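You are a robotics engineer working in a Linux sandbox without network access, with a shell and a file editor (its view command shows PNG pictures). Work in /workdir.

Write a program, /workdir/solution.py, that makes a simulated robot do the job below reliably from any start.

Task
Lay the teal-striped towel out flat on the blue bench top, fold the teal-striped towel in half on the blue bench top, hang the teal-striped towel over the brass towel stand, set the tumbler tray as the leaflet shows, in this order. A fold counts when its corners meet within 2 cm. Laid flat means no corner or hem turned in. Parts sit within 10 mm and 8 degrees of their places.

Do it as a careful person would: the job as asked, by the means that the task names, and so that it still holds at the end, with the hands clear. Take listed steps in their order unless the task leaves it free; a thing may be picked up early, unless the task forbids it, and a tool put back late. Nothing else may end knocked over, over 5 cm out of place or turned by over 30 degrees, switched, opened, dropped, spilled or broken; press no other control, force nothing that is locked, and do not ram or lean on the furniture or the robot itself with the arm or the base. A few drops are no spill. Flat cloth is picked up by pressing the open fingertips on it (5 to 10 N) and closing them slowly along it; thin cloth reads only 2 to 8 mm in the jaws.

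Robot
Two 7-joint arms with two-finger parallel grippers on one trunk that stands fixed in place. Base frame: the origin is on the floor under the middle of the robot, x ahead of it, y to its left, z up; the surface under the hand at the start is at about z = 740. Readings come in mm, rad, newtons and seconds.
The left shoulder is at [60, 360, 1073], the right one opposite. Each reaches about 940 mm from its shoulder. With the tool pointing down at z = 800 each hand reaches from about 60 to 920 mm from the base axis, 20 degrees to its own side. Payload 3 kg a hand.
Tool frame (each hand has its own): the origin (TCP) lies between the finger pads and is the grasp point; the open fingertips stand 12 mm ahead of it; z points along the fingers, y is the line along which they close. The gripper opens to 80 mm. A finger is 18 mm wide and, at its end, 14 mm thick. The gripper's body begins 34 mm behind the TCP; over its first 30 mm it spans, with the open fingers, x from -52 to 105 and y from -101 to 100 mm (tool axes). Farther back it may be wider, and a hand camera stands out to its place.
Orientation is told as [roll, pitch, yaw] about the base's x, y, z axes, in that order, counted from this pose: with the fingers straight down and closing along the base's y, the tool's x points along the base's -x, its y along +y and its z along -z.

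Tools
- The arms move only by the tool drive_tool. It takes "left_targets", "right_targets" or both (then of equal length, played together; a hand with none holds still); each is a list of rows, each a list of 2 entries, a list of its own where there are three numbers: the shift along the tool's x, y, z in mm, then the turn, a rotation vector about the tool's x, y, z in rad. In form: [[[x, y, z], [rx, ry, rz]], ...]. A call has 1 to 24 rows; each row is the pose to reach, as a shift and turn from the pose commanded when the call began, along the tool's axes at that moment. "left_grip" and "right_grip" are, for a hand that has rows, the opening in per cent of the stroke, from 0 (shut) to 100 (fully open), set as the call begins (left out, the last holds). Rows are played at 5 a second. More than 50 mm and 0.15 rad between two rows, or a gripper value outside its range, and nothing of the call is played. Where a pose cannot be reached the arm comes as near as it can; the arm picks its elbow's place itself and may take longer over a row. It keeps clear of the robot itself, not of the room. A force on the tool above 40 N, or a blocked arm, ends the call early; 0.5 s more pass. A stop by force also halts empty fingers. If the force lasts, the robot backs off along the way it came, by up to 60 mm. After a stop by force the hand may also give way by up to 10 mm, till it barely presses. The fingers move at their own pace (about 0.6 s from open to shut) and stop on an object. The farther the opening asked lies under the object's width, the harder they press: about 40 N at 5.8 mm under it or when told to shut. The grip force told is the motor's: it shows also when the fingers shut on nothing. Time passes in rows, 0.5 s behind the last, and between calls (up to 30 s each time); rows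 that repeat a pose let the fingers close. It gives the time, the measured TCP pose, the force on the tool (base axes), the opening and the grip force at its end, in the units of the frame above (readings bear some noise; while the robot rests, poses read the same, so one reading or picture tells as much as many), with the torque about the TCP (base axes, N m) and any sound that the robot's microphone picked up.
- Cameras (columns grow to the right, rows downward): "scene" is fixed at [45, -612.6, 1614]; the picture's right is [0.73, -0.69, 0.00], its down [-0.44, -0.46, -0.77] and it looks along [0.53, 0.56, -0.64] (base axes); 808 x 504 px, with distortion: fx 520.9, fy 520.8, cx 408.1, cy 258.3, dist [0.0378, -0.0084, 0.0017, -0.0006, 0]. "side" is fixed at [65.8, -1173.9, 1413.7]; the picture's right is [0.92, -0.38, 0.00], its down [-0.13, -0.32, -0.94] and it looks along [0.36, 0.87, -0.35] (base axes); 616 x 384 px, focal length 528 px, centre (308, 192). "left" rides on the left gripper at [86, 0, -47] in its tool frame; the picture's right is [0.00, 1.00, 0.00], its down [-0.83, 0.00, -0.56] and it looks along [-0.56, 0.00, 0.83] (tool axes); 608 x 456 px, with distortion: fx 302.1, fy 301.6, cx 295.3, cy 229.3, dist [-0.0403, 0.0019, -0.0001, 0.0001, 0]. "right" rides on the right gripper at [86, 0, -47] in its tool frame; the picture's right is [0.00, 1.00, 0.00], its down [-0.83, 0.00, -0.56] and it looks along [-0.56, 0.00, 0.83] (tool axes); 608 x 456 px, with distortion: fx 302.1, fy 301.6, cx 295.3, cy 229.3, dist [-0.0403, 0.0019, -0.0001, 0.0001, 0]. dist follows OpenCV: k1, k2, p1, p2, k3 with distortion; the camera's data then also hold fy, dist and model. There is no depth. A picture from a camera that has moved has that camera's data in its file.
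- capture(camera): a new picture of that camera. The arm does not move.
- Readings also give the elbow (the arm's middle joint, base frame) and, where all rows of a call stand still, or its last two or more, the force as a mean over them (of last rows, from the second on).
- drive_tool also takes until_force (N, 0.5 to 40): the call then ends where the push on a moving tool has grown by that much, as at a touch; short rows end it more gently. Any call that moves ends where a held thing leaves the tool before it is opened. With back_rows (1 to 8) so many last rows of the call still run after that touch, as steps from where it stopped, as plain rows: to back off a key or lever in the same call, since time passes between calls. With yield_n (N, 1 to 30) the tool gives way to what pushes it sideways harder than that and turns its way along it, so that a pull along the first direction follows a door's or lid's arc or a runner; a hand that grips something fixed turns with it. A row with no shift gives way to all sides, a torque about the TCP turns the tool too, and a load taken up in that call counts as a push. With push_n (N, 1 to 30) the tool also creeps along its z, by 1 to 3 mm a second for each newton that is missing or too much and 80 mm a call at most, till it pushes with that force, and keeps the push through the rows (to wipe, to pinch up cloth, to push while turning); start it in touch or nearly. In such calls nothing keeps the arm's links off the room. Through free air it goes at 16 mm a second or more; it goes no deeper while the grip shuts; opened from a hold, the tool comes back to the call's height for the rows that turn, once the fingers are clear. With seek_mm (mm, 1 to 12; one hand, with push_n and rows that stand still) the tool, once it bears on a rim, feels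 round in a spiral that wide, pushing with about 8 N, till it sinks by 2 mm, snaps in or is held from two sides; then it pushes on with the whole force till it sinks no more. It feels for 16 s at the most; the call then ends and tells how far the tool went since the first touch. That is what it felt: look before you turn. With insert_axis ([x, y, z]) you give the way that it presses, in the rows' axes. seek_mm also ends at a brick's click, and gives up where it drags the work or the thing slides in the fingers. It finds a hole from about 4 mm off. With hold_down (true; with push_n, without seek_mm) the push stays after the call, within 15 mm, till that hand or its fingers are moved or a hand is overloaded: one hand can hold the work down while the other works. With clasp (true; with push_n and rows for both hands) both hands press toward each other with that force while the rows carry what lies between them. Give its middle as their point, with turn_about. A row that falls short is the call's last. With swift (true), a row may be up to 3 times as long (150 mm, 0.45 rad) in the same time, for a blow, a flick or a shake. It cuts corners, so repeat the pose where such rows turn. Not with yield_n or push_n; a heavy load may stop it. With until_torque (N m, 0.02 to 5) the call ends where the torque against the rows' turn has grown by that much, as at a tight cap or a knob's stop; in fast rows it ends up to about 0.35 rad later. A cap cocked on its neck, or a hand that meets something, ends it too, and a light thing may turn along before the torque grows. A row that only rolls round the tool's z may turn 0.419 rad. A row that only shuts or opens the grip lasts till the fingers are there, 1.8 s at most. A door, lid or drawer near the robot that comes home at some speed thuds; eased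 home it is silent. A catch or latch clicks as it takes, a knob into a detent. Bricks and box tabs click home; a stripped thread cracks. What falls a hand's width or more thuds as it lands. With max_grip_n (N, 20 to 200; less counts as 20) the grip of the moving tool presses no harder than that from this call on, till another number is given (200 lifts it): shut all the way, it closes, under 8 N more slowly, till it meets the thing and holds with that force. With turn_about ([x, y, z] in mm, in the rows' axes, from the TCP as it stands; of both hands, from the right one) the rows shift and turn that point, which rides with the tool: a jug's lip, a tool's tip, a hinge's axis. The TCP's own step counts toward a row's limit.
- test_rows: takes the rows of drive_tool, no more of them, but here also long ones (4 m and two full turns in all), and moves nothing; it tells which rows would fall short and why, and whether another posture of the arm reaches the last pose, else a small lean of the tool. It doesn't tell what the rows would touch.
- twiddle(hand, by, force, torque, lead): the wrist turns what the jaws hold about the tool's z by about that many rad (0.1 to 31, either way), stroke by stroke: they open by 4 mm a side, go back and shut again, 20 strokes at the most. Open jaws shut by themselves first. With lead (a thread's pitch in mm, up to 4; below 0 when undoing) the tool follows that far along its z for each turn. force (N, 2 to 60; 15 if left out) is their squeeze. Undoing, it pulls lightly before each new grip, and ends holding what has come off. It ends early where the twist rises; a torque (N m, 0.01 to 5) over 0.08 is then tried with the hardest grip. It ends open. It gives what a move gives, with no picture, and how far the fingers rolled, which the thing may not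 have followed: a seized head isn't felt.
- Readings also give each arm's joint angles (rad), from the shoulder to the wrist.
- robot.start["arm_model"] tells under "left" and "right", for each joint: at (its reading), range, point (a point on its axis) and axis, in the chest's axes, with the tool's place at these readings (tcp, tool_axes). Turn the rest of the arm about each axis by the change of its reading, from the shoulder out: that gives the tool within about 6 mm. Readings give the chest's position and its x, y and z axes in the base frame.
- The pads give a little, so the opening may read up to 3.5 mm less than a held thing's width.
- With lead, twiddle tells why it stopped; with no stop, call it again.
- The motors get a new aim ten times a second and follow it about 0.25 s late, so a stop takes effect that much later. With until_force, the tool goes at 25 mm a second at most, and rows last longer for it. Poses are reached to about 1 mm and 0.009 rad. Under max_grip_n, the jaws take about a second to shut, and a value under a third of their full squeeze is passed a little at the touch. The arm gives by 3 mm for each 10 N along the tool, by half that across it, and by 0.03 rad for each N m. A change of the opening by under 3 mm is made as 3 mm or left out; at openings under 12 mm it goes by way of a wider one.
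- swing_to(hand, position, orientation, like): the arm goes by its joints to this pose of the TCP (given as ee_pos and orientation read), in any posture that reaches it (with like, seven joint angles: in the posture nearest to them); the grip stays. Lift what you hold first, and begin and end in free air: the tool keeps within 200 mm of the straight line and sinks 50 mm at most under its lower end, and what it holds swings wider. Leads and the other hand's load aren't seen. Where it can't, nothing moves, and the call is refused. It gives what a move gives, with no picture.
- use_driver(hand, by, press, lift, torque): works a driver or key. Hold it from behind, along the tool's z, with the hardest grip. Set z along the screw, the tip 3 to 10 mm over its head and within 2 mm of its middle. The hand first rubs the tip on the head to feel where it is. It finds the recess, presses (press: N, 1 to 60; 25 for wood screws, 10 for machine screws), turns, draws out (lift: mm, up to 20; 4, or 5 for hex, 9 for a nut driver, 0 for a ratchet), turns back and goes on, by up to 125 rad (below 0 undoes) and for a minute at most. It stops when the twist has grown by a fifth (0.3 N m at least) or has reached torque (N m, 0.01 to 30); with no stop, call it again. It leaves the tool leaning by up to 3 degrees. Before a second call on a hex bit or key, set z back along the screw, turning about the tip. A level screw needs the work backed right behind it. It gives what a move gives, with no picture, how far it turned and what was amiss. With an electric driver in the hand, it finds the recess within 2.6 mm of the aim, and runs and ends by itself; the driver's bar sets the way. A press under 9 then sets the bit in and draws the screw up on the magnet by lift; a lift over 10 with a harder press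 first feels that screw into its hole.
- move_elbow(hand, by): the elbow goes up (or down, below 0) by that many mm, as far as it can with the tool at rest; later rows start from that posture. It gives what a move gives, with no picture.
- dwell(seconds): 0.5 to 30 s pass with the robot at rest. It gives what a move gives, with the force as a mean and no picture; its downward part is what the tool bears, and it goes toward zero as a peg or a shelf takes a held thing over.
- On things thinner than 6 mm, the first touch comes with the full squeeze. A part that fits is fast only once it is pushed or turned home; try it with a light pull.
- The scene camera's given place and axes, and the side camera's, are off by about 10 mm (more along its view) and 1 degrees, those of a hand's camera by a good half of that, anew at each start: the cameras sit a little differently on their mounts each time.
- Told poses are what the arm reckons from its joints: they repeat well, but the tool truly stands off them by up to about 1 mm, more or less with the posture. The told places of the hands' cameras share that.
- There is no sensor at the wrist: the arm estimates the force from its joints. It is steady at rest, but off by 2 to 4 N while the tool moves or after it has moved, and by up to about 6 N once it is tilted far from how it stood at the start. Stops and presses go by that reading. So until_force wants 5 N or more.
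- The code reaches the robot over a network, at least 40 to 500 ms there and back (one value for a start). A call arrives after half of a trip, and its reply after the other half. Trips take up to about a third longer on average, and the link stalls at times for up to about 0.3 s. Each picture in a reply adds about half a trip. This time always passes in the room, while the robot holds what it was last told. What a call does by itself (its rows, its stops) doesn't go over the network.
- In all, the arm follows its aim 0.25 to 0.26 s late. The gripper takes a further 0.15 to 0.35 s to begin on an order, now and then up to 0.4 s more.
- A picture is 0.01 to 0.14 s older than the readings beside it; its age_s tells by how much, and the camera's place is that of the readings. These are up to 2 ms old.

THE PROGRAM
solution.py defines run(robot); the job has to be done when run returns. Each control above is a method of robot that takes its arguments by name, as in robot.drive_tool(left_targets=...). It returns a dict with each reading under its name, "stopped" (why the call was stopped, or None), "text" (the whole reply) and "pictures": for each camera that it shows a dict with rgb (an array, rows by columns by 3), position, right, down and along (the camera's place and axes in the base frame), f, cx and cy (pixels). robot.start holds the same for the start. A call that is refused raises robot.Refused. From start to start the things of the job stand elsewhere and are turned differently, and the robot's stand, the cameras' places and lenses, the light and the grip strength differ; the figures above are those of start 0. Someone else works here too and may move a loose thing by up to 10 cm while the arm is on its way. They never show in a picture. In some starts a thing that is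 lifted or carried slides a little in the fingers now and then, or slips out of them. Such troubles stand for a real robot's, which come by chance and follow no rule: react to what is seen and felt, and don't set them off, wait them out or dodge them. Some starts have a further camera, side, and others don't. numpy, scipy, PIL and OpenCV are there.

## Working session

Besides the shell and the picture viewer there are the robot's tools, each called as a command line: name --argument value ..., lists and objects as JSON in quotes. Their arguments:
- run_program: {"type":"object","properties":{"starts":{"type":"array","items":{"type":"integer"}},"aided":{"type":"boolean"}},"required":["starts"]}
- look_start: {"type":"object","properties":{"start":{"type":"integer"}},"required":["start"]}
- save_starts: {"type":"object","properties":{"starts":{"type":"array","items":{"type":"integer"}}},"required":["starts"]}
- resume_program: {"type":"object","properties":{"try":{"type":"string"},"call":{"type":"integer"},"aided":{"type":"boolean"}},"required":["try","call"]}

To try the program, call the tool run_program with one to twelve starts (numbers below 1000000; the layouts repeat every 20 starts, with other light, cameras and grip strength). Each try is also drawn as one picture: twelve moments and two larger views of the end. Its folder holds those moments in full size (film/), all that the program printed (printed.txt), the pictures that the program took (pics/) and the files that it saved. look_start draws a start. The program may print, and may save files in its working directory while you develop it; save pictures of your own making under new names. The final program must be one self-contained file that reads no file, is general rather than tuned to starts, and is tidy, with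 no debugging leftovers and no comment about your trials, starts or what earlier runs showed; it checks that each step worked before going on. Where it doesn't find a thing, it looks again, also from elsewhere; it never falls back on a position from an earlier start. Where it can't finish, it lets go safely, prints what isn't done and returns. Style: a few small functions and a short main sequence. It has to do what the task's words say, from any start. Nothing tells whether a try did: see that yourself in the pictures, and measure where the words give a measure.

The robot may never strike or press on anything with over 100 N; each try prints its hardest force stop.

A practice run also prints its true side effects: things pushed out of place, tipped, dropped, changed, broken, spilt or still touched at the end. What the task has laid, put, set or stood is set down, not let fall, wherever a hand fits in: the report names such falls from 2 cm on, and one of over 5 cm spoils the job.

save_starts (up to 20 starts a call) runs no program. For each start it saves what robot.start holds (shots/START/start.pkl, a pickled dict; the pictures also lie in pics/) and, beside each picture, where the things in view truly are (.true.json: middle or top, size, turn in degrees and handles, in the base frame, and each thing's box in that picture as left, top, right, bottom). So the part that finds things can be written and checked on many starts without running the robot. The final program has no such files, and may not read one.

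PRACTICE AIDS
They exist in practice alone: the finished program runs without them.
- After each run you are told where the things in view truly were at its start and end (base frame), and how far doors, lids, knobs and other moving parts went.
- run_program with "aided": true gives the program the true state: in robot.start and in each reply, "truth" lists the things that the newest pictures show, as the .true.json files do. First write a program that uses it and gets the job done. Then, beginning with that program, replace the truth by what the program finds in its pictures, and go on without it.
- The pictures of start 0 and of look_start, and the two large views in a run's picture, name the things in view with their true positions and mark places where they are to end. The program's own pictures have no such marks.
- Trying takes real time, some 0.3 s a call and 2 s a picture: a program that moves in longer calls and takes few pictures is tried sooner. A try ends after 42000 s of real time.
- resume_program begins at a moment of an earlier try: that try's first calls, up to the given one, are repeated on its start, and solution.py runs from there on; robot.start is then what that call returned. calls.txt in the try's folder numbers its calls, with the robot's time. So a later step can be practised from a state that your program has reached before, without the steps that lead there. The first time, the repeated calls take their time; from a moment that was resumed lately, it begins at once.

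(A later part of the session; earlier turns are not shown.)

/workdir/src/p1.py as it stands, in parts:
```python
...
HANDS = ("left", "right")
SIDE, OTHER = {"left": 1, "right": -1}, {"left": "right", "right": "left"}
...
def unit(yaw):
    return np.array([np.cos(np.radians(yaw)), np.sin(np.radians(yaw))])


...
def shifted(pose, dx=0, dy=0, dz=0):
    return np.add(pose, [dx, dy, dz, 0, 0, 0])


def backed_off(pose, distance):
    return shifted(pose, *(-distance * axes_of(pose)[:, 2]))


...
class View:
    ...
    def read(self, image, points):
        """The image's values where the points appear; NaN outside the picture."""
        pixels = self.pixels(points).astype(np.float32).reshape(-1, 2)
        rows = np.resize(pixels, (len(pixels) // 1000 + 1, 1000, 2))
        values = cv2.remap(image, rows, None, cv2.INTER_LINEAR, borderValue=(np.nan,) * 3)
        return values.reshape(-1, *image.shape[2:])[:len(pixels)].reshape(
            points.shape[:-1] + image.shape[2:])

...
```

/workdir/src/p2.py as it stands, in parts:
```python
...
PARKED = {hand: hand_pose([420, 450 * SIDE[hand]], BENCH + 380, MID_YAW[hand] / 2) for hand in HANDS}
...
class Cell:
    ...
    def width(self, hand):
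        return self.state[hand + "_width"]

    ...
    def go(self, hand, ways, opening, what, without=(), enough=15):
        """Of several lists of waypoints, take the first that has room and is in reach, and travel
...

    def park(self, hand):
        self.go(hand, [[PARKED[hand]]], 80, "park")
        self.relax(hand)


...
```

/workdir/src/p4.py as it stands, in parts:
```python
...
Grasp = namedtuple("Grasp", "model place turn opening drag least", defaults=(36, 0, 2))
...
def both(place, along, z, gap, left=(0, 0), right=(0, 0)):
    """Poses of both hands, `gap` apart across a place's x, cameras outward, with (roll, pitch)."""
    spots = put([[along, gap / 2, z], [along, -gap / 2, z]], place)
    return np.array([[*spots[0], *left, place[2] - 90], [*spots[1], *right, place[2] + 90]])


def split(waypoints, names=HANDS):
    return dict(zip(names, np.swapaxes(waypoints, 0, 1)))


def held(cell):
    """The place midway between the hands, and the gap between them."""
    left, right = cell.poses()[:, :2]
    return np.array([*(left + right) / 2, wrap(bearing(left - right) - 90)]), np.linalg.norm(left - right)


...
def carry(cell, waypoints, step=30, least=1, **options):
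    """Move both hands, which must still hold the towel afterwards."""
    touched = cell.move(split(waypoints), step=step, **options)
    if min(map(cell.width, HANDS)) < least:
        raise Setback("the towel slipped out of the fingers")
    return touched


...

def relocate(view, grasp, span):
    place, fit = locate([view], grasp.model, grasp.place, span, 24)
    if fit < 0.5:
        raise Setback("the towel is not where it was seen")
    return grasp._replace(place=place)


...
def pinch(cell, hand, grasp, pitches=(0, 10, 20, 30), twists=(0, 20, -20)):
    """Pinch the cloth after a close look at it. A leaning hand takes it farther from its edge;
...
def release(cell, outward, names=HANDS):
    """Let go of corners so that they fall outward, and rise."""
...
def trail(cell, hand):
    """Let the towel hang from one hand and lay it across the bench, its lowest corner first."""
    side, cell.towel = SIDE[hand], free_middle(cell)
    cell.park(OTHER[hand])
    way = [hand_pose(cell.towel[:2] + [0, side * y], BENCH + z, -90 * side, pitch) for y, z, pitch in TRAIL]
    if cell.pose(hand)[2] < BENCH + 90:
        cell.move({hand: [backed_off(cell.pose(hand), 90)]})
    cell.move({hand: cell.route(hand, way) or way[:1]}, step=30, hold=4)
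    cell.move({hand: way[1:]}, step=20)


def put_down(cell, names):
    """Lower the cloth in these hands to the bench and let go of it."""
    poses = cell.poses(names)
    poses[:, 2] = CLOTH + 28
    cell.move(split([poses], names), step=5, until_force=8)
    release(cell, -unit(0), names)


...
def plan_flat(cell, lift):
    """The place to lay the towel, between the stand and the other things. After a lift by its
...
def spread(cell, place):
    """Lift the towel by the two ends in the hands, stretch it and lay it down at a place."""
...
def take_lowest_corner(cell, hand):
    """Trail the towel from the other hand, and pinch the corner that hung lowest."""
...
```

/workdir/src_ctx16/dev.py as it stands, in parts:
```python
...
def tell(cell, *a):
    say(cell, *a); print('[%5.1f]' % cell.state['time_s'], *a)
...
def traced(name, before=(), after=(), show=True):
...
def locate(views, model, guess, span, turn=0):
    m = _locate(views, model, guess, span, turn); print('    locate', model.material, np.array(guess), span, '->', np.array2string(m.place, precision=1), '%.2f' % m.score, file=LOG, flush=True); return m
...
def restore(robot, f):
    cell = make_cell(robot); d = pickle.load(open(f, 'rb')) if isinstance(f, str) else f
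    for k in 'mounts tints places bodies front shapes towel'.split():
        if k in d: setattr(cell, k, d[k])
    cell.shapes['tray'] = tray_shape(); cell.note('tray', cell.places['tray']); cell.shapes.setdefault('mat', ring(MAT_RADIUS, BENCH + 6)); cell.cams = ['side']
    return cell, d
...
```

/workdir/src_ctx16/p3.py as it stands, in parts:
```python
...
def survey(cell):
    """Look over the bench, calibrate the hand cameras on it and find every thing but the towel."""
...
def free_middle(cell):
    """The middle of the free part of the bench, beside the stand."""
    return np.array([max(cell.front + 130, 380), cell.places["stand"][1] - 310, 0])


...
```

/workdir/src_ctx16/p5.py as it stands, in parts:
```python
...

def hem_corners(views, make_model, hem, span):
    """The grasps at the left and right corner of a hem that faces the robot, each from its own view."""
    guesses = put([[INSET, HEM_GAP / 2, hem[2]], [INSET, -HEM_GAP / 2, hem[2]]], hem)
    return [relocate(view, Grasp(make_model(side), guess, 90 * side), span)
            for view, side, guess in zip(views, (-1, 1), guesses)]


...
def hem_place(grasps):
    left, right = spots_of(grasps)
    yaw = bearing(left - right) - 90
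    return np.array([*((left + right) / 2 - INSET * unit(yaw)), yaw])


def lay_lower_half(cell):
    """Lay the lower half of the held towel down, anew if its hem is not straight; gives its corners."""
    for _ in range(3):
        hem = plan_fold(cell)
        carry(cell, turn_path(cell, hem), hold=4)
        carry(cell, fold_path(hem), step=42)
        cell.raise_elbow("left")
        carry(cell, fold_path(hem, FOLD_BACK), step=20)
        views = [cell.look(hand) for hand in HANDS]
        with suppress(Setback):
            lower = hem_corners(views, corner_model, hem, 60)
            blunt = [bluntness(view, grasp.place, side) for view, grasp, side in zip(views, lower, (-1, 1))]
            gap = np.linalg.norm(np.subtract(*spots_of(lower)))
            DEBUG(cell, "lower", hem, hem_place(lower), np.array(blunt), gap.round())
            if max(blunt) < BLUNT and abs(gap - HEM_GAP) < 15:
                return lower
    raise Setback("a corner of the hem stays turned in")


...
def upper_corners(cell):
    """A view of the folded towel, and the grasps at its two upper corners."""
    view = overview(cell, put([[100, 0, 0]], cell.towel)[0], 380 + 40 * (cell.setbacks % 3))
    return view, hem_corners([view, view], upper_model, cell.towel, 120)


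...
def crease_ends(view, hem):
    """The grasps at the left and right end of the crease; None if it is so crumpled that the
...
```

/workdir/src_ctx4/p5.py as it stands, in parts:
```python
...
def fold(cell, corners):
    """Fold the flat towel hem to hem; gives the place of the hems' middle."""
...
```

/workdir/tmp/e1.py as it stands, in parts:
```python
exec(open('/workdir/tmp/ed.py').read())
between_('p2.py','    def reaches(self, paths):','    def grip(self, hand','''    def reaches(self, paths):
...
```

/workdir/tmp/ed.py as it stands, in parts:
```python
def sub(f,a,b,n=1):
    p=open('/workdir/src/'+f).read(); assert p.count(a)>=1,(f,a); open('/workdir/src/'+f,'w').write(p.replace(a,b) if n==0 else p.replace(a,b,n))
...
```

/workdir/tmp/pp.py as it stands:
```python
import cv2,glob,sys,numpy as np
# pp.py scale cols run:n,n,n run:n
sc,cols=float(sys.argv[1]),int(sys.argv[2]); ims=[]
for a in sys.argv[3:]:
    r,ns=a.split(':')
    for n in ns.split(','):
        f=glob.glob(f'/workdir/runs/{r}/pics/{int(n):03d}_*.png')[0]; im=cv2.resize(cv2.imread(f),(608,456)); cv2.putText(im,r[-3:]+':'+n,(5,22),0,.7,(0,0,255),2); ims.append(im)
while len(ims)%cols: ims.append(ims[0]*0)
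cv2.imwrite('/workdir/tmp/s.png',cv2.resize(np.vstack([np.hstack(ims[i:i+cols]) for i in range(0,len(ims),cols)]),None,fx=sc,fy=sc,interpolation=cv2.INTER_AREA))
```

```bash
cd /workdir && python3 - <<'E'
exec(open('/workdir/tmp/ed.py').read())
sub('p2.py','''    def park(self, hand):
        self.go(hand, [[PARKED[hand]]], 80, "park")''','''    def park(self, hand, dy=0):
        self.go(hand, [[shifted(PARKED[hand], dy=dy)]], 80, "park")''')
sub('p4.py','''    side, cell.towel = SIDE[hand], free_middle(cell)
    cell.park(OTHER[hand])''','''    side, cell.towel = SIDE[hand], free_middle(cell)
    cell.park(OTHER[hand], cell.towel[1])''')
E
awk '/^\[8[3-9][0-9]\./,0' runs/129_start1447/log.txt | grep -v "File\|^$" | cut -c1-200 | head -60; python3 tmp/pt.py 1 2 129_start1447:861.4,870; grep -n "" runs/129_start1451/calls.txt | awk '$2>140 && $2<150'
```

```text
[831.7] touch 3.3 [-0. 10.]
[835.0] pinch right  L [ 332. -109.  797.  -18.    0.    7.] 3.9 R [ 563. -131.  757.   -0.   10.  180.] 4.3 cpu 0.1
[835.0] plan_fold [296.  66.   0.] L [ 332. -109.  797.  -18.    0.    7.] 3.9 R [ 563. -131.  757.   -0.   10.  180.] 4.3 cpu 0.0
    [842.9] posture driv right [ 250.  -58. 1235.] [ 0.  0. 90.] off 240 [-0.2, -1.0, 0.7, 2.2, 0.6, 1.8, -1.2]
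    [846.1] posture driv right [576. -61. 981.] [-0.  0. 90.] off 140 [-1.5, -0.6, 1.9, 2.0, 0.6, 1.1, -1.5]
    [849.1] posture driv right [412. -60. 860.] [ 0. -0. 90.] off 142 [-1.2, -0.5, 1.9, 2.5, 0.8, 0.6, -1.4]
    locate teal [316. 195.   0.] 60 -> [319.6 198.4  -1. ] 0.85
    locate teal [316. -63.   0.] 60 -> [320.3 -54.2  -0.5] 0.98
[849.1] lower [296.  66.   0.] [300.  72.   0.] [10.  3.] 253.0
    [852.0] posture driv right [326. -57. 774.] [-0. -0. 89.] off 155 [-1.2, -0.5, 2.3, 2.6, 1.2, 0.4, -1.5]
    [853.8] posture driv right [304. -59. 774.] [-0. -0. 89.] off 150 [-1.2, -0.5, 2.3, 2.6, 1.2, 0.4, -1.5]
    [854.7] posture driv right [304. -57. 809.] [-0. -0. 89.] off 134 [-1.0, -0.4, 2.1, 2.7, 1.0, 0.4, -1.4]
    locate teal [320. 201.   0.] 120 -> [318.6 200.8  -0.8] 0.67
    locate teal [320. -57.   0.] 120 -> [313.7 -51.4  -4.2] 0.44
[861.5] SETBACK the towel is not where it was seen fold_step>check_fold>upper_corners>hem_corners>relocate
[861.5] Traceback (most recent call last):
    if step(cell, *args):
       ~~~~^^^^^^^^^^^^^
    return check_fold(cell)
    upper = upper_corners(cell)[1]
            ~~~~~~~~~~~~~^^^^^^
    return view, hem_corners([view, view], upper_model, cell.towel, 120)
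                 ~~~~~~~~~~~^^^^^^^^^^^^^^^^^^^^^^^^^^^^^^^^^^^^^^^^^^^^
    return [relocate(view, Grasp(make_model(side), guess, 90 * side), span)
            ~~~~~~~~^^^^^^^^^^^^^^^^^^^^^^^^^^^^^^^^^^^^^^^^^^^^^^^^^^^^^^^
    raise Setback("the towel is not where it was seen")
<run_path>.Setback: the towel is not where it was seen
[864.7] lay_down  L [ 378.   72. 1047.    0.    9.    0.] 0.0 R [ 420. -449. 1121.   -0.    0.   32.] 80.0 cpu 0.0
    locate teal [320. 201.   0.] 120 -> [317.6 199.3   0.7] 0.69
    locate teal [320. -57.   0.] 120 -> [312.8 -51.5  -5. ] 0.54
[866.9] fold error [-2.  1. -8.  3.] [300.  72.   0.]
[866.9] CHECKPOINT fold
    locate teal [320. 201.   0.] 120 -> [317.4 201.1   0.6] 0.68
    locate teal [320. -57.   0.] 120 -> [311.9 -51.   -6.3] 0.53
    locate cloth [495. 200. 179.] 60 -> [494.5 204.  183.5] 0.97
    locate cloth [490. -58. 179.] 60 -> [491.8 -65.1 177.9] 0.99
    locate cloth [495. 204. 184.] 30 -> [496.3 194.8 177.5] 1.00
    [878.0] stop/sound: stopped in row 15 (left hand): the force on the tool changed by as much as was asked; the commanded pose now lies on the row's line, as far along as the tool got []
[878.0] touch 7.1 [-0.  0.]
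[882.0] pinch left  L [470. 195. 758.  -0.  -0. -93.] 10.7 R [ 420. -451. 1120.    0.    0.   33.] 80.0 cpu 0.1
    locate cloth [492. -65. 178.] 30 -> [493.2 -47.7 187.2] 0.91
    locate cloth [493. -48. 187.] 30 -> [492.9 -47.7 187. ] 0.97
    [891.7] stop/sound: stopped in row 14 (right hand): the force on the tool changed by as much as was asked; the commanded pose now lies on the row's line, as far along as the tool got []
[891.7] touch 7.9 [ 0. -0.]
[895.5] pinch right  L [470. 195. 759.  -0.  -0. -93.] 10.7 R [468. -51. 759.   0.  -0.  97.] 11.4 cpu 0.2
[907.7] carried 10.3 10.3 [ 388.  377. 1198.   32.   -0.    4.]
    [919.0] posture driv right [ 420. -450. 1121.] [ 0. -0. 32.] off -252 [-2.2, 1.0, 2.3, 2.4, -0.7, 1.5, -0.1]
[934.8] hangs 1.00
[934.8] CHECKPOINT hang
[937.5] towel done ['corners', 'edge', 'edge', 'edge', 'edge', 'diagonal', 'edge', 'edge', 'diagonal', 'edge'] 4
    search tray or mat -> [ 389.8 -382.7   98.6] 0.86
    locate mat [ 397. -429.    0.] 24 -> [0. 0. 0.] 0.00
    locate mat [ 588. -252.   19.] 12 -> [ 582.3 -254.7   19.9] 0.86
[950.3] pick_up mat  L [ 420.  450. 1120.   -0.    0.  -32.] 80.0 R [ 582. -255.  920.   -0.    0.   20.] 5.1 cpu 0.0
    [956.6] stop/sound: stopped in row 9 (right hand): the force on the tool changed by as much as was asked; the commanded pose now lies on the row's line, as far along as the tool got []
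[956.6] set_down  L [ 419.  449. 1120.   -0.    0.  -32.] 80.0 R [ 403. -439.  800.   43.    0.   30.] 5.1 cpu 0.1
[962.1] lay_mat  L [ 420.  449. 1120.   -0.    0.  -32.] 80.0 R [ 411. -453.  879.   43.    0.   30.] 76.0 cpu 0.1
    search tray or mat -> [ 389.2 -382.5   99.2] 0.84
    locate mat [ 397. -429.    0.] 24 -> [ 398.5 -426.     0. ] 0.74
    search tray or mat -> [ 390.  -382.6   98.7] 0.83
71:71 141.3 s drive_tool
72:72 142.6 s drive_tool
73:73 145.6 s drive_tool
74:74 146.0 s test_rows
75:75 147.4 s drive_tool
76:76 149.5 s drive_tool
77:77 149.9 s test_rows
```

View /workdir/tmp/s.png

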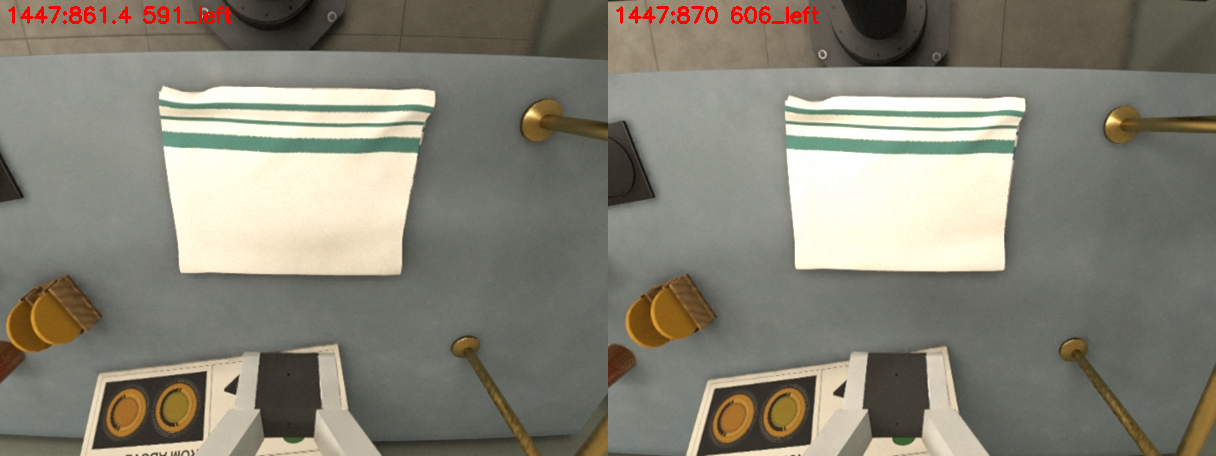

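```bash
cd /workdir && python3 - <<'E'
import glob,re,numpy as np
R=[]
for f in glob.glob('runs/*/log.txt'):
    n=int(f.split('/')[1].split('_')[0])
    if n<90: continue
    for l in open(f):
        m=re.match(r'\s+locate teal \[(.*?)\] 120 -> \[(.*?)\] ([\d.-]+)',l)
        if m:
            a,b=np.array(m[1].split(),float),np.array(m[2].split(),float)
            R.append((float(m[3]),round(float(np.hypot(*(a-b)[:2]))),f.split('/')[1]))
R.sort(); print(len(R)); print(R[:50])
E
```

```text
1078
[(0.0, 7, '096_start1008'), (0.0, 16, '096_start1008'), (0.0, 23, '096_start1009'), (0.0, 61, '104_start1025'), (0.0, 76, '096_start1008'), (0.0, 84, '096_start1008'), (0.0, 101, '104_start1031'), (0.0, 105, '096_start1011'), (0.0, 122, '096_start1008'), (0.0, 144, '096_start1009'), (0.0, 154, '104_start1025'), (0.0, 174, '096_start1008'), (0.0, 182, '104_start1025'), (0.0, 190, '104_start1025'), (0.0, 195, '104_start1025'), (0.0, 207, '104_start1031'), (0.0, 208, '095_start853'), (0.0, 221, '104_start1031'), (0.0, 223, '104_start1032'), (0.0, 224, '096_start1001'), (0.0, 233, '105_start1119'), (0.0, 234, '105_start1119'), (0.0, 241, '096_start1011'), (0.0, 243, '096_start1008'), (0.0, 249, '105_start1119'), (0.0, 255, '096_start1011'), (0.0, 255, '104_start1029'), (0.0, 259, '104_start1038'), (0.0, 262, '104_start1025'), (0.0, 264, '096_start1009'), (0.0, 264, '104_start1034'), (0.0, 267, '104_start1031'), (0.0, 268, '104_start1025'), (0.0, 271, '104_start1032'), (0.0, 280, '104_start1031'), (0.0, 282, '104_start1034'), (0.0, 289, '096_start1011'), (0.0, 293, '104_start1034'), (0.0, 293, '104_start1034'), (0.0, 297, '096_start1001'), (0.0, 298, '096_start1009'), (0.0, 300, '104_start1028'), (0.0, 306, '104_start1032'), (0.0, 310, '104_start1038'), (0.0, 312, '105_start1103'),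 (0.0, 318, '095_start853'), (0.0, 320, '096_start1009'), (0.0, 323, '104_start1032'), (0.0, 327, '104_start1023'), (0.0, 332, '104_start1020')]
```

```bash
cd /workdir && python3 - <<'E'
import glob,re,numpy as np
R=[]
for f in glob.glob('runs/*/log.txt'):
    n=int(f.split('/')[1].split('_')[0])
    if n<90: continue
    on=False
    for l in open(f):
        if '] lower [' in l: on=True
        if '] flat [' in l: on=False
        m=re.match(r'\s+locate teal \[(.*?)\] 120 -> \[(.*?)\] ([\d.-]+)',l)
        if m and on:
            a,b=np.array(m[1].split(),float),np.array(m[2].split(),float)
            R.append((float(m[3]),round(float(np.hypot(*(a-b)[:2]))),f.split('/')[1][:3]+f.split('/')[1][9:]))
R.sort(); print(len(R)); print(R[:40])
E
```

```text
416
[(0.0, 565, '1241413'), (0.0, 565, '1241413'), (0.17, 170, '1111211'), (0.2, 113, '1051103'), (0.24, 121, '091853'), (0.28, 131, '091853'), (0.44, 8, '1291447'), (0.47, 73, '1051103'), (0.52, 65, '1051103'), (0.53, 10, '1291447'), (0.53, 38, '1051119'), (0.54, 9, '1291447'), (0.54, 15, '0961001'), (0.55, 15, '0961001'), (0.56, 5, '1241417'), (0.57, 6, '091827'), (0.57, 7, '1241417'), (0.58, 6, '091827'), (0.59, 6, '1131319'), (0.59, 7, '1131319'), (0.6, 3, '1241421'), (0.6, 3, '1241421'), (0.61, 7, '1291446'), (0.61, 8, '1291446'), (0.62, 7, '1111206'), (0.62, 8, '1111206'), (0.62, 9, '1091218'), (0.62, 9, '1111205'), (0.63, 8, '1051112'), (0.63, 8, '1091218'), (0.63, 8, '1111205'), (0.64, 3, '1131312'), (0.64, 4, '1131312'), (0.64, 7, '1051112'), (0.64, 8, '1051101'), (0.65, 1, '091867'), (0.65, 1, '091867'), (0.65, 6, '1131301'), (0.65, 8, '1051101'), (0.65, 8, '1091215')]
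```

```bash
cd /workdir && ls -t tmp | head -30; ls runs/129_start1441; grep -h "fold error" runs/129_*/log.txt; ls runs | cut -d_ -f1 | uniq -c | tail -16
```

```text
s.png
hp.py
br.py
hh4.py
hh3.py
hh2.py
hh.py
s2.png
chk.py
h2.py
h1.py
cr.py
ut.py
fl.py
arm2.py
arm.py
arm1.py
sv.py
lf.py
sl.py
e7.py
e6.py
e5.pkl
e5.py
a.png
m1.py
f3.py
f2.py
f1.py
e4.py
calls.txt
film
film.png
flat.pkl
fold.pkl
hang.pkl
joints.txt
log.txt
pics
printed.txt
solution.py
survey.pkl
[213.2] fold error [ -8.   1. -11.  -2.] [396. 120.  -0.]
[176.1] fold error [-4. -3. -8. -3.] [494. 117.  -0.]
[202.9] fold error [-5. -3. -9.  2.] [282. -27.  -1.]
[226.9] fold error [-5. -2. -6. -4.] [283. -56.  -0.]
[866.9] fold error [-2.  1. -8.  3.] [300.  72.   0.]
[373.2] fold error [ -3.  -1. -13.  -2.] [322. 188.   1.]
[626.7] fold error [-3. -1. -9. -2.] [328. 169.   1.]
[188.2] fold error [-6. -4. -9. -2.] [347. 165.   0.]
[157.1] fold error [ -6.  -2. -12.  -4.] [402. 121.  -1.]
[139.2] fold error [ -5.   6. -10.   2.] [391. 128.  -1.]
[229.6] fold error [ -4.  -2. -10.  -1.] [301.  76.   2.]
[191.7] fold error [ -7.  -1. -14.  -4.] [315.  95.  -1.]
     12 114
     12 115
      1 116
      1 117
      1 118
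      1 119
      1 120
      1 121
      1 122
      1 123
     12 124
      1 125
      1 126
      1 127
      1 128
     12 129
```

```bash
cd /workdir && for d in runs/11[6-9]_* runs/12[0-3]_*; do echo "== $d"; cat $d/printed.txt | cut -c1-250 | head -24; done; tail -32 runs/123_*/solution.py
```

```text
== runs/116_start1303
[182.5] bench [498. 255. 749.] d03 [-2. -5.  5.] [499. -33. 745.] d12 [-10.   5.   1.] w 0.0 79.8
[195.2] pinched left [500. 257. 748.] d03 [-3. -4.  5.] [501. -33. 745.] d12 [-10.   5.   1.] w 12.7 79.8
[207.4] pinched right [500. 257. 748.] d03 [-3. -4.  5.] [503. -33. 745.] d12 [-10.   5.   1.] w 12.5 13.0
[216.1] lifted [ 841.  290. 1023.] d03 [-7.  3.  5.] [ 547.  304. 1039.] d12 [-7.  0. 25.] w 13.0 11.4
[219.8] over [ 839.  474. 1022.] d03 [-7.  2.  4.] [ 547.  466. 1040.] d12 [-6.  0. 25.] w 13.0 11.4
[224.2] draped [841. 434. 874.] d03 [-5. -1. 12.] [548. 421. 886.] d12 [-4.  6. 27.] w 13.0 11.2
True
[240.2] end [838. 431. 866.] d03 [-8. -2. 10.] [550. 429. 871.] d12 [-4.  4. 25.] w 0.0 80.1
== runs/117_start1303
[208.5] pinched [501. 257. 748.] d03 [-3. -4.  5.] [502. -33. 745.] d12 [-10.   5.   1.] w 12.5 13.5
[211.4] stage 0 [628. 265. 766.] d03 [-5. -2.  2.] [639. -29. 764.] d12 [-5. -1.  5.] w 12.2 13.0
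[214.3] stage 1 [717. 296. 920.] d03 [-5. -2.  4.] [577.  37. 927.] d12 [-4. -3. 11.] w 12.5 12.7
[217.3] stage 2 [791. 301. 992.] d03 [-7. -2.  4.] [ 535.  155. 1008.] d12 [-7. -1. 20.] w 13.0 12.2
[220.9] stage 3 [ 842.  291. 1023.] d03 [-7.  3.  5.] [ 548.  303. 1037.] d12 [-7.  1. 25.] w 13.0 11.7
[228.8] draped [842. 433. 875.] d03 [-5. -2. 14.] [548. 425. 886.] d12 [-5.  5. 27.] w 13.0 11.7
[232.3] end [838. 430. 861.] d03 [-8. -1. 10.] [550. 428. 874.] d12 [-5.  3. 24.] w 40.0 39.8
== runs/118_start1303
[209.1] pinched [488. 254. 748.] d03 [-3. -5.  5.] [503. -35. 744.] d12 [-10.   4.   0.] w 10.4 13.5
[218.1] lifted [ 839.  261. 1027.] d03 [-9.  4.  6.] [ 546.  272. 1038.] d12 [-7. 17. 24.] w 9.4 11.7
[226.5] draped [841. 430. 874.] d03 [-4.  0. 12.] [547. 425. 884.] d12 [-5.  3. 25.] w 9.1 11.7
[229.9] end [840. 431. 865.] d03 [-6.  1. 11.] [549. 427. 872.] d12 [-6.  3. 23.] w 40.3 39.5
== runs/119_start1303
[210.5] pinched [500. 259. 749.] d03 [ 0. -1.  6.] [508. -36. 747.] d12 [-9.  3.  3.] w 12.0 9.6
[220.2] lifted [ 837.  257. 1039.] d03 [ 1.  2. 12.] [ 550.  309. 1059.] d12 [ 2.  0. 19.] w 9.9 8.6
[228.4] draped [841. 431. 891.] d03 [ 3. -2. 15.] [546. 431. 903.] d12 [ 1.  6. 23.] w 9.9 8.6
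[231.8] end [836. 433. 891.] d03 [ 2. -2. 15.] [544. 433. 910.] d12 [ 1.  5. 26.] w 39.8 40.6
== runs/120_start1303
[207.2] pinched [501. 257. 748.] d03 [-3. -4.  5.] [506. -34. 745.] d12 [-10.   4.   1.] w 9.9 13.0
[207.2] low 45 32
[217.0] lifted [ 843.  276. 1025.] d03 [-8.  4.  5.] [ 550.  303. 1036.] d12 [-7.  1. 23.] w 9.1 11.7
[224.9] draped [844. 432. 874.] d03 [-4.  0. 12.] [551. 420. 883.] d12 [-3.  4. 26.] w 8.8 12.0
[228.5] end [840. 426. 860.] d03 [-8.  1.  9.] [552. 424. 868.] d12 [-5.  4. 24.] w 39.8 39.8
== runs/121_start1303
[207.2] pinched [501. 257. 747.] d03 [-4. -4.  4.] [507. -34. 746.] d12 [-11.   4.   2.] w 10.4 13.0
[207.2] low 45 32
[216.8] lifted [ 842.  287. 1025.] d03 [-1.  4.  5.] [ 550.  314. 1045.] d12 [ 0.  4. 20.] w 9.1 11.4
[222.0] stage 0 [842. 476. 935.] d03 [-1.  5.  5.] [548. 474. 950.] d12 [ 0.  3. 19.] w 9.1 11.4
[223.7] stage 1 [846. 440. 863.] d03 [1. 4. 5.] [553. 463. 874.] d12 [ 3.  9. 18.] w 9.1 11.2
[225.1] stage 2 [846. 421. 857.] d03 [0. 4. 7.] [552. 415. 865.] d12 [ 2.  6. 17.] w 9.1 11.2
[226.7] stage 3 [845. 428. 861.] d03 [1. 3. 8.] [551. 423. 870.] d12 [ 1.  5. 19.] w 9.1 11.2
[228.3] stage 4 [846. 433. 873.] d03 [ 2.  1. 11.] [552. 424. 878.] d12 [ 1.  5. 21.] w 9.1 11.2
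[228.3] draped [846. 433. 873.] d03 [ 2.  1. 10.] [552. 421. 878.] d12 [ 1.  6. 20.] w 9.1 11.2
[231.9] end [843. 427. 860.] d03 [2. 3. 9.] [551. 426. 871.] d12 [-1.  6. 20.] w 40.0 40.3
== runs/122_start1303
[209.0] pinched [502. 257. 748.] d03 [-3. -4.  5.] [500. -33. 745.] d12 [-10.   5.   1.] w 13.5 12.7
Traceback (most recent call last):
  File "solution.py", line 1897, in run
    over, *drape, back = lift_to_rail(cell)
    ^^^^^^^^^^^^^^^^^^
TypeError: cannot unpack non-iterable NoneType object
== runs/123_start1303
[211.2] pinched [503. 258. 747.] d03 [-4. -3.  4.] [500. -34. 745.] d12 [-11.   4.   1.] w 11.2 12.2
[215.0] l 0 r 0 g 4 yaw 0 [626. 255. 855.] d03 [-5.  3.  4.] [639. -40. 864.] d12 [-5. -1. 11.] w 9.1 12.2
[216.4] l 0 r 32 g 4 yaw 0 [628. 258. 858.] d03 [-4.  7.  4.] [638. -37. 860.] d12 [-5.  5.  5.] w 9.1 12.2
Traceback (most recent call last):
  File "solution.py", line 1937, in run
    at(0, 0); at(0, 32); at(0, 60); at(0, 0); at(32, 0); at(60, 0); at(0, 0); at(60, 60); at(0, 0); at(-32, -32); at(0, 0)
                         ~~^^^^^^^
  File "solution.py", line 1936, in at
    carry(cell, [np.array([backed_off(p, 20) for p in poses])], hold=5); gaps(cell, 'l %d r %d g %d yaw %d' % (l, r, g, yaw))
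    ~~~~~^^^^^^^^^^^^^^^^^^^^^^^^^^^^^^^^^^^^^^^^^^^^^^^^^^^^^^^^^^^^^^
  File "solution.py", line 1886, in carry
    if len(waypoints) != 4: return _carry(cell, waypoints, **k)
                                   ~~~~~~^^^^^^^^^^^^^^^^^^^^^^
  File "solution.py", line 802, in carry
    touched = cell.move(split(waypoints), step=step, **options)
  File "solution.py", line 576, in move
    raise OutOfReach("an arm did not reach its pose")
<run_path>.OutOfReach: an arm did not reach its pose
    stand = cell.places["stand"]
    far = ramp(stand[0], 560, 710)
    waypoints = []
    for aside, z, turn, share in DRAPE:
        place = put([[-15 * far, -aside, stand[2] - 90 + turn]], stand)[0]
        roll = max(rolls[1] + (rolls[0] - rolls[1]) * ramp(z, 1018, 1180), 32 * share)
        poses = both(place, 0, z, gap, (-lean * share, far * (20 - 10 * share)), (roll, 0))
        poses[1, 5] -= 20 * far
        waypoints.append(np.array([backed_off(pose, 20) for pose in poses]))
    return waypoints
def lift_to_rail(cell):
    for low in (30, 38, 45, 52, 60, 68, 75):
        for lean in (32, 42, 24):
            path = hang_path(cell, lean, (75, low))
            if cell.reaches(split(path)):
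                tell(cell, 'low', low, lean)
                carry(cell, path[:4], least=5, hold=3)
                return path[4:]
def run(robot):
    cell, d = restore(robot, '/workdir/runs/%s/fold.pkl' % RUN)
    view, upper = upper_corners(cell)
    cell.towel = hem_place(upper)
    ends = crease_ends(view, cell.towel)
    for hand, grasp in list(zip(HANDS, ends))[::ORDER]:
        pinch(cell, hand, grasp._replace(**GRASP))
    gaps(cell, 'pinched')
    start, gap = held(cell)
    def at(l, r, g=4, yaw=0):
        poses = both(start, -30, 1020, gap - g, (0, l), (0, r)); poses[1, 5] += yaw
        carry(cell, [np.array([backed_off(p, 20) for p in poses])], hold=5); gaps(cell, 'l %d r %d g %d yaw %d' % (l, r, g, yaw))
    at(0, 0); at(0, 32); at(0, 60); at(0, 0); at(32, 0); at(60, 0); at(0, 0); at(60, 60); at(0, 0); at(-32, -32); at(0, 0)
ORDER = -1
```

```bash
cd /workdir && grep -n "RUN\b" runs/123_*/solution.py | head; sed -n '/^def gaps/,/^def drape_path/p' runs/123_*/solution.py | tail -22; head -3 runs/123_*/calls.txt; head -12 runs/123_*/log.txt; grep -n "CHECKPOINT fold" runs/113_start1303/log.txt; awk '$2>170 && $2<186' runs/113_start1303/calls.txt; grep -h "lower\|fold error" runs/113_start1303/log.txt
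```

```text
1890:    cell, d = restore(robot, '/workdir/runs/%s/fold.pkl' % RUN)
1905:RUN, GRASP, STAGES = '113_start1303', dict(), 0
1926:    cell, d = restore(robot, '/workdir/runs/%s/fold.pkl' % RUN)
def carry(cell, waypoints, **k):
    if len(waypoints) != 4: return _carry(cell, waypoints, **k)
    for i, w in enumerate(waypoints):
        _carry(cell, [w], **k); gaps(cell, 'stage %d' % i)
def run(robot):
    cell, d = restore(robot, '/workdir/runs/%s/fold.pkl' % RUN)
    view, upper = upper_corners(cell)
    cell.towel = hem_place(upper)
    ends = crease_ends(view, cell.towel)
    for hand, grasp in list(zip(HANDS, ends))[::-1]:
        pinch(cell, hand, grasp._replace(**GRASP))
    gaps(cell, 'pinched')
    over, *drape, back = lift_to_rail(cell)
    if not STAGES: gaps(cell, 'lifted')
    carry(cell, [over], step=20, least=5, hold=4)
    carry(cell, drape, step=20); gaps(cell, 'draped')
    cell.move(split(drape[-1:]), 40, hold=4)
    cell.pinching.clear()
    cell.move(split([back]), step=15)
    gaps(cell, 'end')
RUN, GRASP, STAGES = '113_start1303', dict(), 0
def drape_path(cell, gap, lean, rolls):
1 0.1 s capture
2 0.3 s capture
3 2.1 s drive_tool
    locate teal [517. 240.   2.] 120 -> [514.1 237.5   2.7] 0.74
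    locate teal [527. -18.   2.] 120 -> [514.6 -16.9  -2.1] 0.85
    locate cloth [692. 240. 180.] 60 -> [697.3 248.  184.2] 0.98
    locate cloth [693. -18. 180.] 60 -> [699.8 -22.7 177.4] 0.99
    [188.6] posture driv right [697. -20. 856.] [ 0.  0. 88.] off -167 [2.8, -1.4, -1.8, 1.4, -1.3, 1.4, -0.5]
    locate cloth [700. -23. 177.] 30 -> [695.7 -24.8 182.2] 1.00
    [189.8] posture driv right [697. -25. 795.] [-0.  0. 92.] off -167 [2.8, -1.4, -1.9, 1.4, -1.4, 1.3, -0.6]
    [193.8] stop/sound: stopped in row 15 (right hand): the force on the tool changed by as much as was asked; the commanded pose now lies on the row's line, as far along as the tool got []
    [193.8] posture driv right [697. -25. 760.] [ 0. -0. 92.] off -163 [2.9, -1.5, -1.9, 1.3, -1.4, 1.3, -0.6]
[193.8] touch 7.4 [ 0. -0.]
    [194.8] posture driv right [697. -25. 759.] [ 0. -0. 92.] off -162 [2.9, -1.5, -1.9, 1.3, -1.4, 1.3, -0.6]
    [197.5] posture driv right [671. -26. 759.] [ 0. -0. 92.] off -184 [2.8, -1.5, -1.9, 1.5, -1.4, 1.2, -0.5]
68:[179.7] CHECKPOINT fold
113 171.6 s drive_tool
114 172.5 s drive_tool
115 172.6 s test_rows
116 176.0 s drive_tool
117 176.2 s test_rows
118 179.7 s drive_tool
119 179.9 s capture
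120 180.2 s capture
121 180.3 s test_rows
122 181.4 s drive_tool
123 181.5 s test_rows
124 182.5 s drive_tool
125 182.7 s capture
126 183.0 s test_rows
[167.1] lower [496. 114.   0.] [502. 110.   2.] [4. 3.] 256.0
[179.7] fold error [ -3.   1. -12.  -2.] [502. 110.   2.]
```

```bash
cd /workdir && python3 - <<'E'
exec(open('/workdir/tmp/ed.py').read())
sub('p4.py','''def relocate(view, grasp, span):
    place, fit = locate([view], grasp.model, grasp.place, span, 24)
    if fit < 0.5:''','''def relocate(view, grasp, span, least=0.5):
    place, fit = locate([view], grasp.model, grasp.place, span, 24)
    if fit < least:''')
sub('p5.py','def hem_corners(views, make_model, hem, span):','def hem_corners(views, make_model, hem, span, least):')
sub('p5.py','Grasp(make_model(side), guess, 90 * side), span)','Grasp(make_model(side), guess, 90 * side), span, least)')
sub('p5.py','hem_corners(views, corner_model, hem, 60)','hem_corners(views, corner_model, hem, 60, 0.5)')
sub('p5.py','upper_model, cell.towel, 120)','upper_model, cell.towel, 120, 0.4)')
E
cp src/t.py src/t_fetch.py; rm -rf src_ctx16; cp -r src src_ctx16
cat > src/t.py <<'E'
def gaps(cell, tag, pics=()):
    for c in pics: cell.robot.capture(camera=c)
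    for cam in ('side', 'scene'):
        try: rep = cell.robot.capture(camera=cam)
        except Exception: continue
        for t in rep.get('truth') or []:
            if 'own_corners' in t:
                c = np.array(t['own_corners'])
                return tell(cell, tag, c[0], 'd03', c[0] - c[3], c[1], 'd12', c[1] - c[2], 'w', cell.width('left'), cell.width('right'), cell.poses()[:, [0, 1, 2, 5]].ravel())
    tell(cell, tag, 'no truth')
def run(robot):
    cell, d = restore(robot, '/workdir/runs/%s/fold.pkl' % RUN)
    view, upper = upper_corners(cell)
    cell.towel = hem_place(upper)
    ends = crease_ends(view, cell.towel)
    gaps(cell, 'bench')
    for hand, grasp in list(zip(HANDS, ends)):
        pinch(cell, hand, grasp._replace(**GRASP))
    gaps(cell, 'pinched', HANDS)
    start, gap = held(cell)
    def at(l, r, g=4, pics=()):
        poses = both(start, -100, 1020, gap - g, (0, l), (0, r))
        carry(cell, [np.array([backed_off(p, 20) for p in poses])], hold=5); gaps(cell, 'l %d r %d g %d' % (l, r, g), pics)
    at(0, 0, pics=HANDS); at(0, 0, 20); at(0, 0, -4); at(0, 0); at(0, 25, pics=HANDS); at(0, 0); at(25, 0); at(0, 0); at(0, -20); at(0, 0)
RUN, GRASP = '113_start1303', dict()
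E
./make.sh src/dev.py src/t.py
```

```text
1926 solution.py
```

resume_program --try "113_start1303" --call 120 --aided true

```text
start 1303: the program ran to its end; ended at 234 s after 47 calls; force stops 0; side effects: service towel is still touched; picture: runs/130_start1303/film.png
truly, at the start (base frame, mm): teal-striped towel middle [614.0, 87.0, 760.0], its own corners [[484.0, 23.0, 743.0], [598.0, 62.0, 743.0], [721.0, 75.0, 762.0], [536.0, 245.0, 744.0]], 33% lying open; blue bench top top [815.0, 20.0, 740.0], turned -90.0 degrees; tumbler tray middle [548.0, -314.0, 744.0], turned 85.0 degrees; round mat middle [838.0, -199.0, 784.0], turned -18.0 degrees; tooth glass middle [678.0, -288.0, 783.0], turned -87.0 degrees; round mat middle [824.0, -241.0, 784.0], turned -18.0 degrees; tooth glass middle [719.0, -385.0, 783.0], turned -122.0 degrees
truly, at the end (base frame, mm): teal-striped towel middle [569.0, 117.0, 959.0], its own corners [[538.0, 262.0, 865.0], [558.0, -30.0, 861.0], [562.0, -30.0, 854.0], [543.0, 253.0, 861.0]], 11% lying open; blue bench top top [815.0, 20.0, 740.0], turned -90.0 degrees; tumbler tray middle [548.0, -314.0, 744.0], turned 85.0 degrees; round mat middle [838.0, -199.0, 784.0], turned -18.0 degrees; tooth glass middle [678.0, -288.0, 783.0], turned -87.0 degrees; round mat middle [824.0, -241.0, 784.0], turned -18.0 degrees; tooth glass middle [719.0, -385.0, 783.0], turned -122.0 degrees; coaster rack middle [833.0, -220.0, 757.0], turned -108.0 degrees
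[182.5] bench [498. 255. 749.] d03 [-2. -5.  5.] [499. -33. 745.] d12 [-10.   5.   1.] w 0.0 79.8 [ 582.  113. 1047.    0.  420. -450. 1120.   32.]
[207.2] pinched [501. 258. 747.] d03 [-3. -3.  4.] [505. -34. 747.] d12 [-10.   4.   3.] w 9.6 13.0 [672. 242. 761. -92. 677. -15. 759.  99.]
[211.5] l 0 r 0 g 4 [547. 265. 861.] d03 [-5.  9.  3.] [566. -29. 856.] d12 [-5.  0.  8.] w 9.6 10.7 [ 572.  238. 1038.  -89.  577.  -15. 1034.   91.]
[214.0] l 0 r 0 g 20 [540. 259. 864.] d03 [-5.  8.  3.] [558. -32. 863.] d12 [-5. -1.  7.] w 9.6 10.7 [ 572.  230. 1040.  -89.  577.   -8. 1041.   91.]
[216.0] l 0 r 0 g -4 [552. 264. 861.] d03 [-4.  8.  3.] [569. -30. 861.] d12 [-5.  0.  8.] w 9.6 10.7 [ 572.  242. 1040.  -89.  577.  -19. 1040.   91.]
[218.0] l 0 r 0 g 4 [550. 263. 862.] d03 [-4.  8.  3.] [562. -32. 862.] d12 [-5.  0.  8.] w 9.6 10.7 [ 572.  238. 1040.  -89.  577.  -15. 1040.   91.]
[220.6] l 0 r 25 g 4 [549. 263. 861.] d03 [-4.  8.  2.] [559. -31. 862.] d12 [-5.  2.  4.] w 9.6 10.7 [ 572.  238. 1040.  -89.  577.   -7. 1038.   91.]
[223.7] l 0 r 0 g 4 [547. 263. 862.] d03 [-4.  8.  3.] [560. -31. 861.] d12 [-5. -1.  7.] w 9.6 10.7 [ 572.  238. 1040.  -89.  578.  -15. 1040.   91.]
[226.3] l 25 r 0 g 4 [582. 270. 869.] d03 [-4.  3.  6.] [556. -24. 862.] d12 [-3.  4.  7.] w 9.4 10.7 [ 572.  229. 1039.  -89.  577.  -15. 1041.   91.]
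[228.9] l 0 r 0 g 4 [537. 263. 865.] d03 [-5. 10.  5.] [559. -29. 861.] d12 [-5.  0.  7.] w 9.4 10.7 [ 571.  238. 1040.  -89.  577.  -15. 1040.   91.]
[231.3] l 0 r -20 g 4 [543. 260. 864.] d03 [-5. 10.  4.] [558. -33. 866.] d12 [-4. -1.  9.] w 9.4 10.4 [ 572.  238. 1040.  -89.  577.  -22. 1039.   92.]
[233.8] l 0 r 0 g 4 [537. 262. 865.] d03 [-5. 10.  4.] [558. -30. 861.] d12 [-4.  0.  7.] w 9.4 10.4 [ 572.  238. 1040.  -89.  578.  -16. 1040.   91.]
```

```bash
cd /workdir && ls runs/130_start1303/pics | grep png | tr '\n' ' '; python3 tmp/pp.py 1 2 130_start1303:$(ls runs/130_start1303/pics | grep "left.png\|right.png" | tail -6 | head -4 | cut -d_ -f1 | tr '\n' ',' | sed 's/,$//')
```

```text
146_side.png 151_left.png 152_side.png 156_left.png 164_right.png 169_left.png 170_right.png 171_side.png 174_left.png 175_right.png 176_side.png 178_side.png 180_side.png 182_side.png 184_left.png 185_right.png 186_side.png 189_side.png 191_side.png 193_side.png 195_side.png 197_side.png 
```

View /workdir/tmp/s.png

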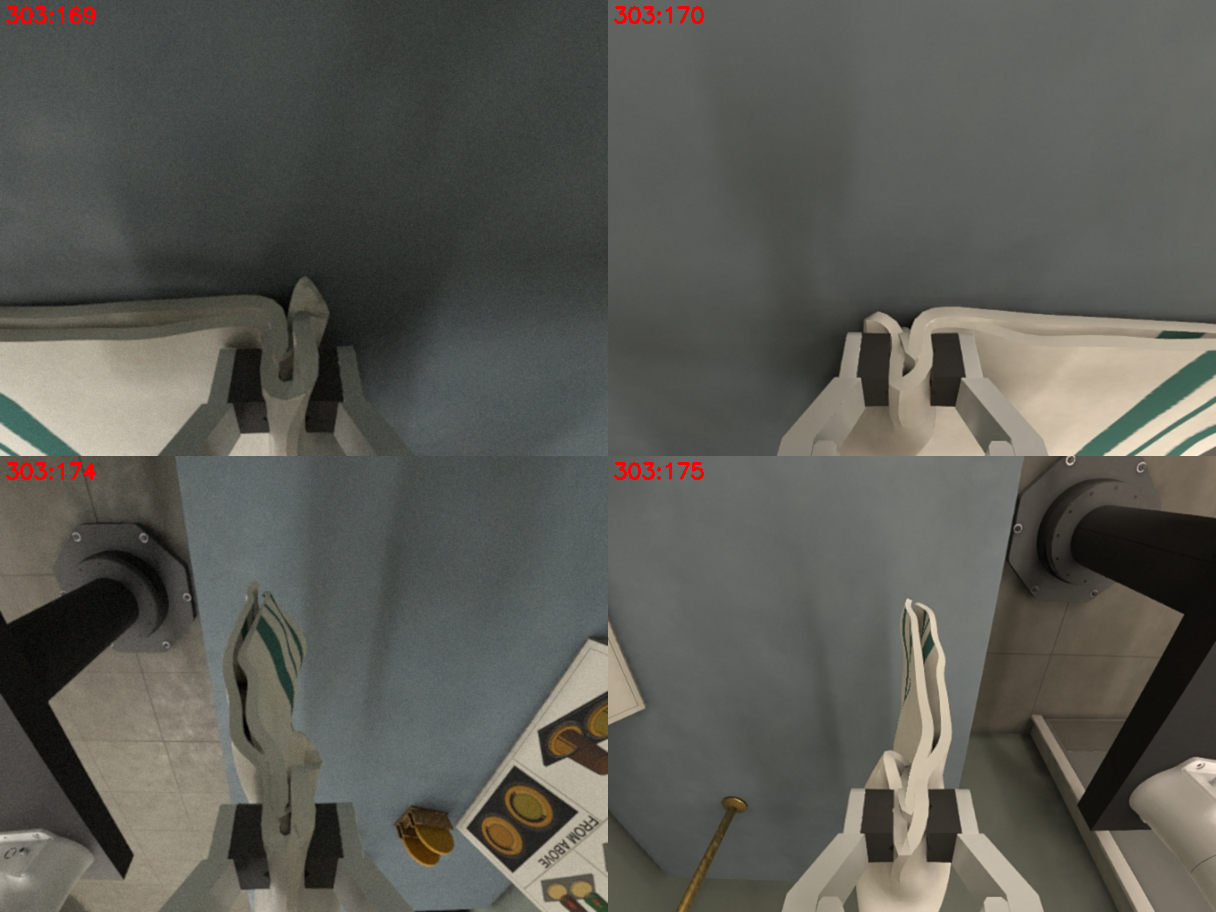

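```bash
cd /workdir && for n in 116 118 119 120 121 124_start1400; do echo == $n; grep -h "^RUN, GRASP\|^CREASE_INSET\|^OVERLAP\|CREASE_INSET *=" runs/${n}*/solution.py; done; grep -h "fold error" runs/124_*/log.txt; grep -h "pinch left\|pinch right" runs/119*/log.txt; for d in runs/129_*; do echo $d $(grep -h "carried" $d/log.txt | cut -c1-30) $(grep -h "pinch right" $d/log.txt | tail -1 | cut -c20-) ; done
```

```text
== 116
CREASE_INSET = 42                          # the folded towel is pinched this far from its crease
OVERLAP = np.array([-4, -1, -1.4])         # the upper layer has the longer way round the rail
RUN, GRASP = '113_start1303', dict(drag=26)
== 118
CREASE_INSET = 42                          # the folded towel is pinched this far from its crease
OVERLAP = np.array([-4, -1, -1.4])         # the upper layer has the longer way round the rail
RUN, GRASP, STAGES = '113_start1303', dict(drag=42), 0
== 119
CREASE_INSET = 42                          # the folded towel is pinched this far from its crease
OVERLAP = np.array([-4, -1, -1.4])         # the upper layer has the longer way round the rail
RUN, GRASP, STAGES = '113_start1303', dict(drag=33, opening=80), 0; CREASE_INSET = 48
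== 120
CREASE_INSET = 42                          # the folded towel is pinched this far from its crease
OVERLAP = np.array([-4, -1, -1.4])         # the upper layer has the longer way round the rail
RUN, GRASP, STAGES = '113_start1303', dict(), 0
== 121
CREASE_INSET = 42                          # the folded towel is pinched this far from its crease
OVERLAP = np.array([-4, -1, -1.4])         # the upper layer has the longer way round the rail
RUN, GRASP, STAGES = '113_start1303', dict(), 0
== 124_start1400
CREASE_INSET = 42                          # the folded towel is pinched this far from its crease
[167.4] fold error [-7. -2. -3. -1.] [318. 106.  -2.]
[138.9] fold error [-7. -2. -8. -0.] [344.  71.   1.]
[625.5] fold error [-3. -2. -3. -0.] [490. 119.  -1.]
[171.5] fold error [-6.  0. -5. -4.] [356. 168.   1.]
[163.9] fold error [-4. -1. -5. -1.] [280. -27.  -1.]
[496.9] fold error [-6. -1. -4. -2.] [334. 194.  -3.]
[435.9] fold error [-2.  2. -3. -1.] [322. 171.   1.]
[188.9] fold error [-1. -1. -4.  1.] [348. 162.   1.]
[1178.3] fold error [ 0. -1. -2. -3.] [392. 119.  -1.]
[170.0] fold error [-4.  0. -6. -7.] [340. 168.   2.]
[194.0] fold error [-3.  6. -6. -2.] [283.  25.   0.]
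[206.1] fold error [ 1. -0. -0. -2.] [400. 113.   2.]
runs/129_start1441 [253.1] carried 8.6 10.3 [ 478 L [563. 246. 759. 1. 0. -94.] 8.7 R [561. -10. 759. -0. 0. 94.] 12.7 cpu 0.1
runs/129_start1443 [226.0] carried 9.3 8.7 [ 566. L [666. 241. 760. 0. 0. -93.] 10.8 R [668. -11. 759. -0. -0. 98.] 9.9 cpu 0.2
runs/129_start1445 [247.8] carried 8.2 10.1 [ 331 L [454. 97. 760. 0. -0. -99.] 8.6 R [ 451. -162. 759. -0. 0. 96.] 10.9 cpu 0.1
runs/129_start1446 [263.4] carried 8.4 11.5 [ 337 L [454. 70. 760. 0. 0. -94.] 11.5 R [ 452. -190. 758. 0. 0. 94.] 12.6 cpu 0.1
runs/129_start1447 [907.7] carried 10.3 10.3 [ 38 L [470. 195. 759. -0. -0. -93.] 10.7 R [468. -51. 759. 0. -0. 97.] 11.4 cpu 0.2
runs/129_start1449 [414.9] carried 10.8 8.3 [ 334 L [489. 317. 760. 0. 0. -92.] 12.4 R [490. 60. 760. 0. 10. 92.] 11.5 cpu 0.2
runs/129_start1451 [675.4] carried 12.8 12.8 [ 33 L [495. 295. 760. 0. -0. -92.] 12.4 R [502. 43. 760. -0. 10. 95.] 13.9 cpu 0.2
runs/129_start1452 [233.8] carried 8.6 12.6 [ 437 L [518. 292. 759. 0. 0. -93.] 10.8 R [514. 35. 759. 0. -0. 91.] 13.7 cpu 0.1
runs/129_start1453 [194.3] carried 9.0 8.2 [ 478. L [576. 242. 760. 0. 0. -93.] 9.8 R [570. -15. 759. 0. -0. 93.] 9.0 cpu 0.1
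runs/129_start1454 [176.2] carried 12.8 12.2 [ 47 L [563. 252. 760. -0. -0. -95.] 12.6 R [554. -7. 759. -0. -0. 89.] 12.4 cpu 0.1
runs/129_start1456 [280.1] carried 8.0 10.0 [ 387 L [471. 204. 761. 0. 0. -92.] 8.8 R [473. -47. 759. -0. -1. 95.] 10.4 cpu 0.2
runs/129_start1458 [236.4] carried 8.8 8.2 [ 389. L [489. 216. 761. 1. -0. -96.] 9.2 R [483. -33. 759. 0. -0. 94.] 8.8 cpu 0.2
```

```bash
cd /workdir && cp src/t.py src/t_gap.py && cat > src/t.py <<'E'
for n in 'pinch slide trail spread put_down'.split(): traced(n)
def run(robot):
    cell, d = restore(robot, '/workdir/runs/%s/survey.pkl' % RUN); cell.pinching = {'right'}
    take_lowest_corner(cell, 'left'); put_down(cell, ['right']); take_lowest_corner(cell, 'right')
    place = plan_flat(cell, 'diagonal'); spread(cell, place); release(cell, -unit(0)); tell(cell, 'END')
RUN = '129_start1451'
E
./make.sh src/dev.py src/t.py
```

```text
1907 solution.py
```

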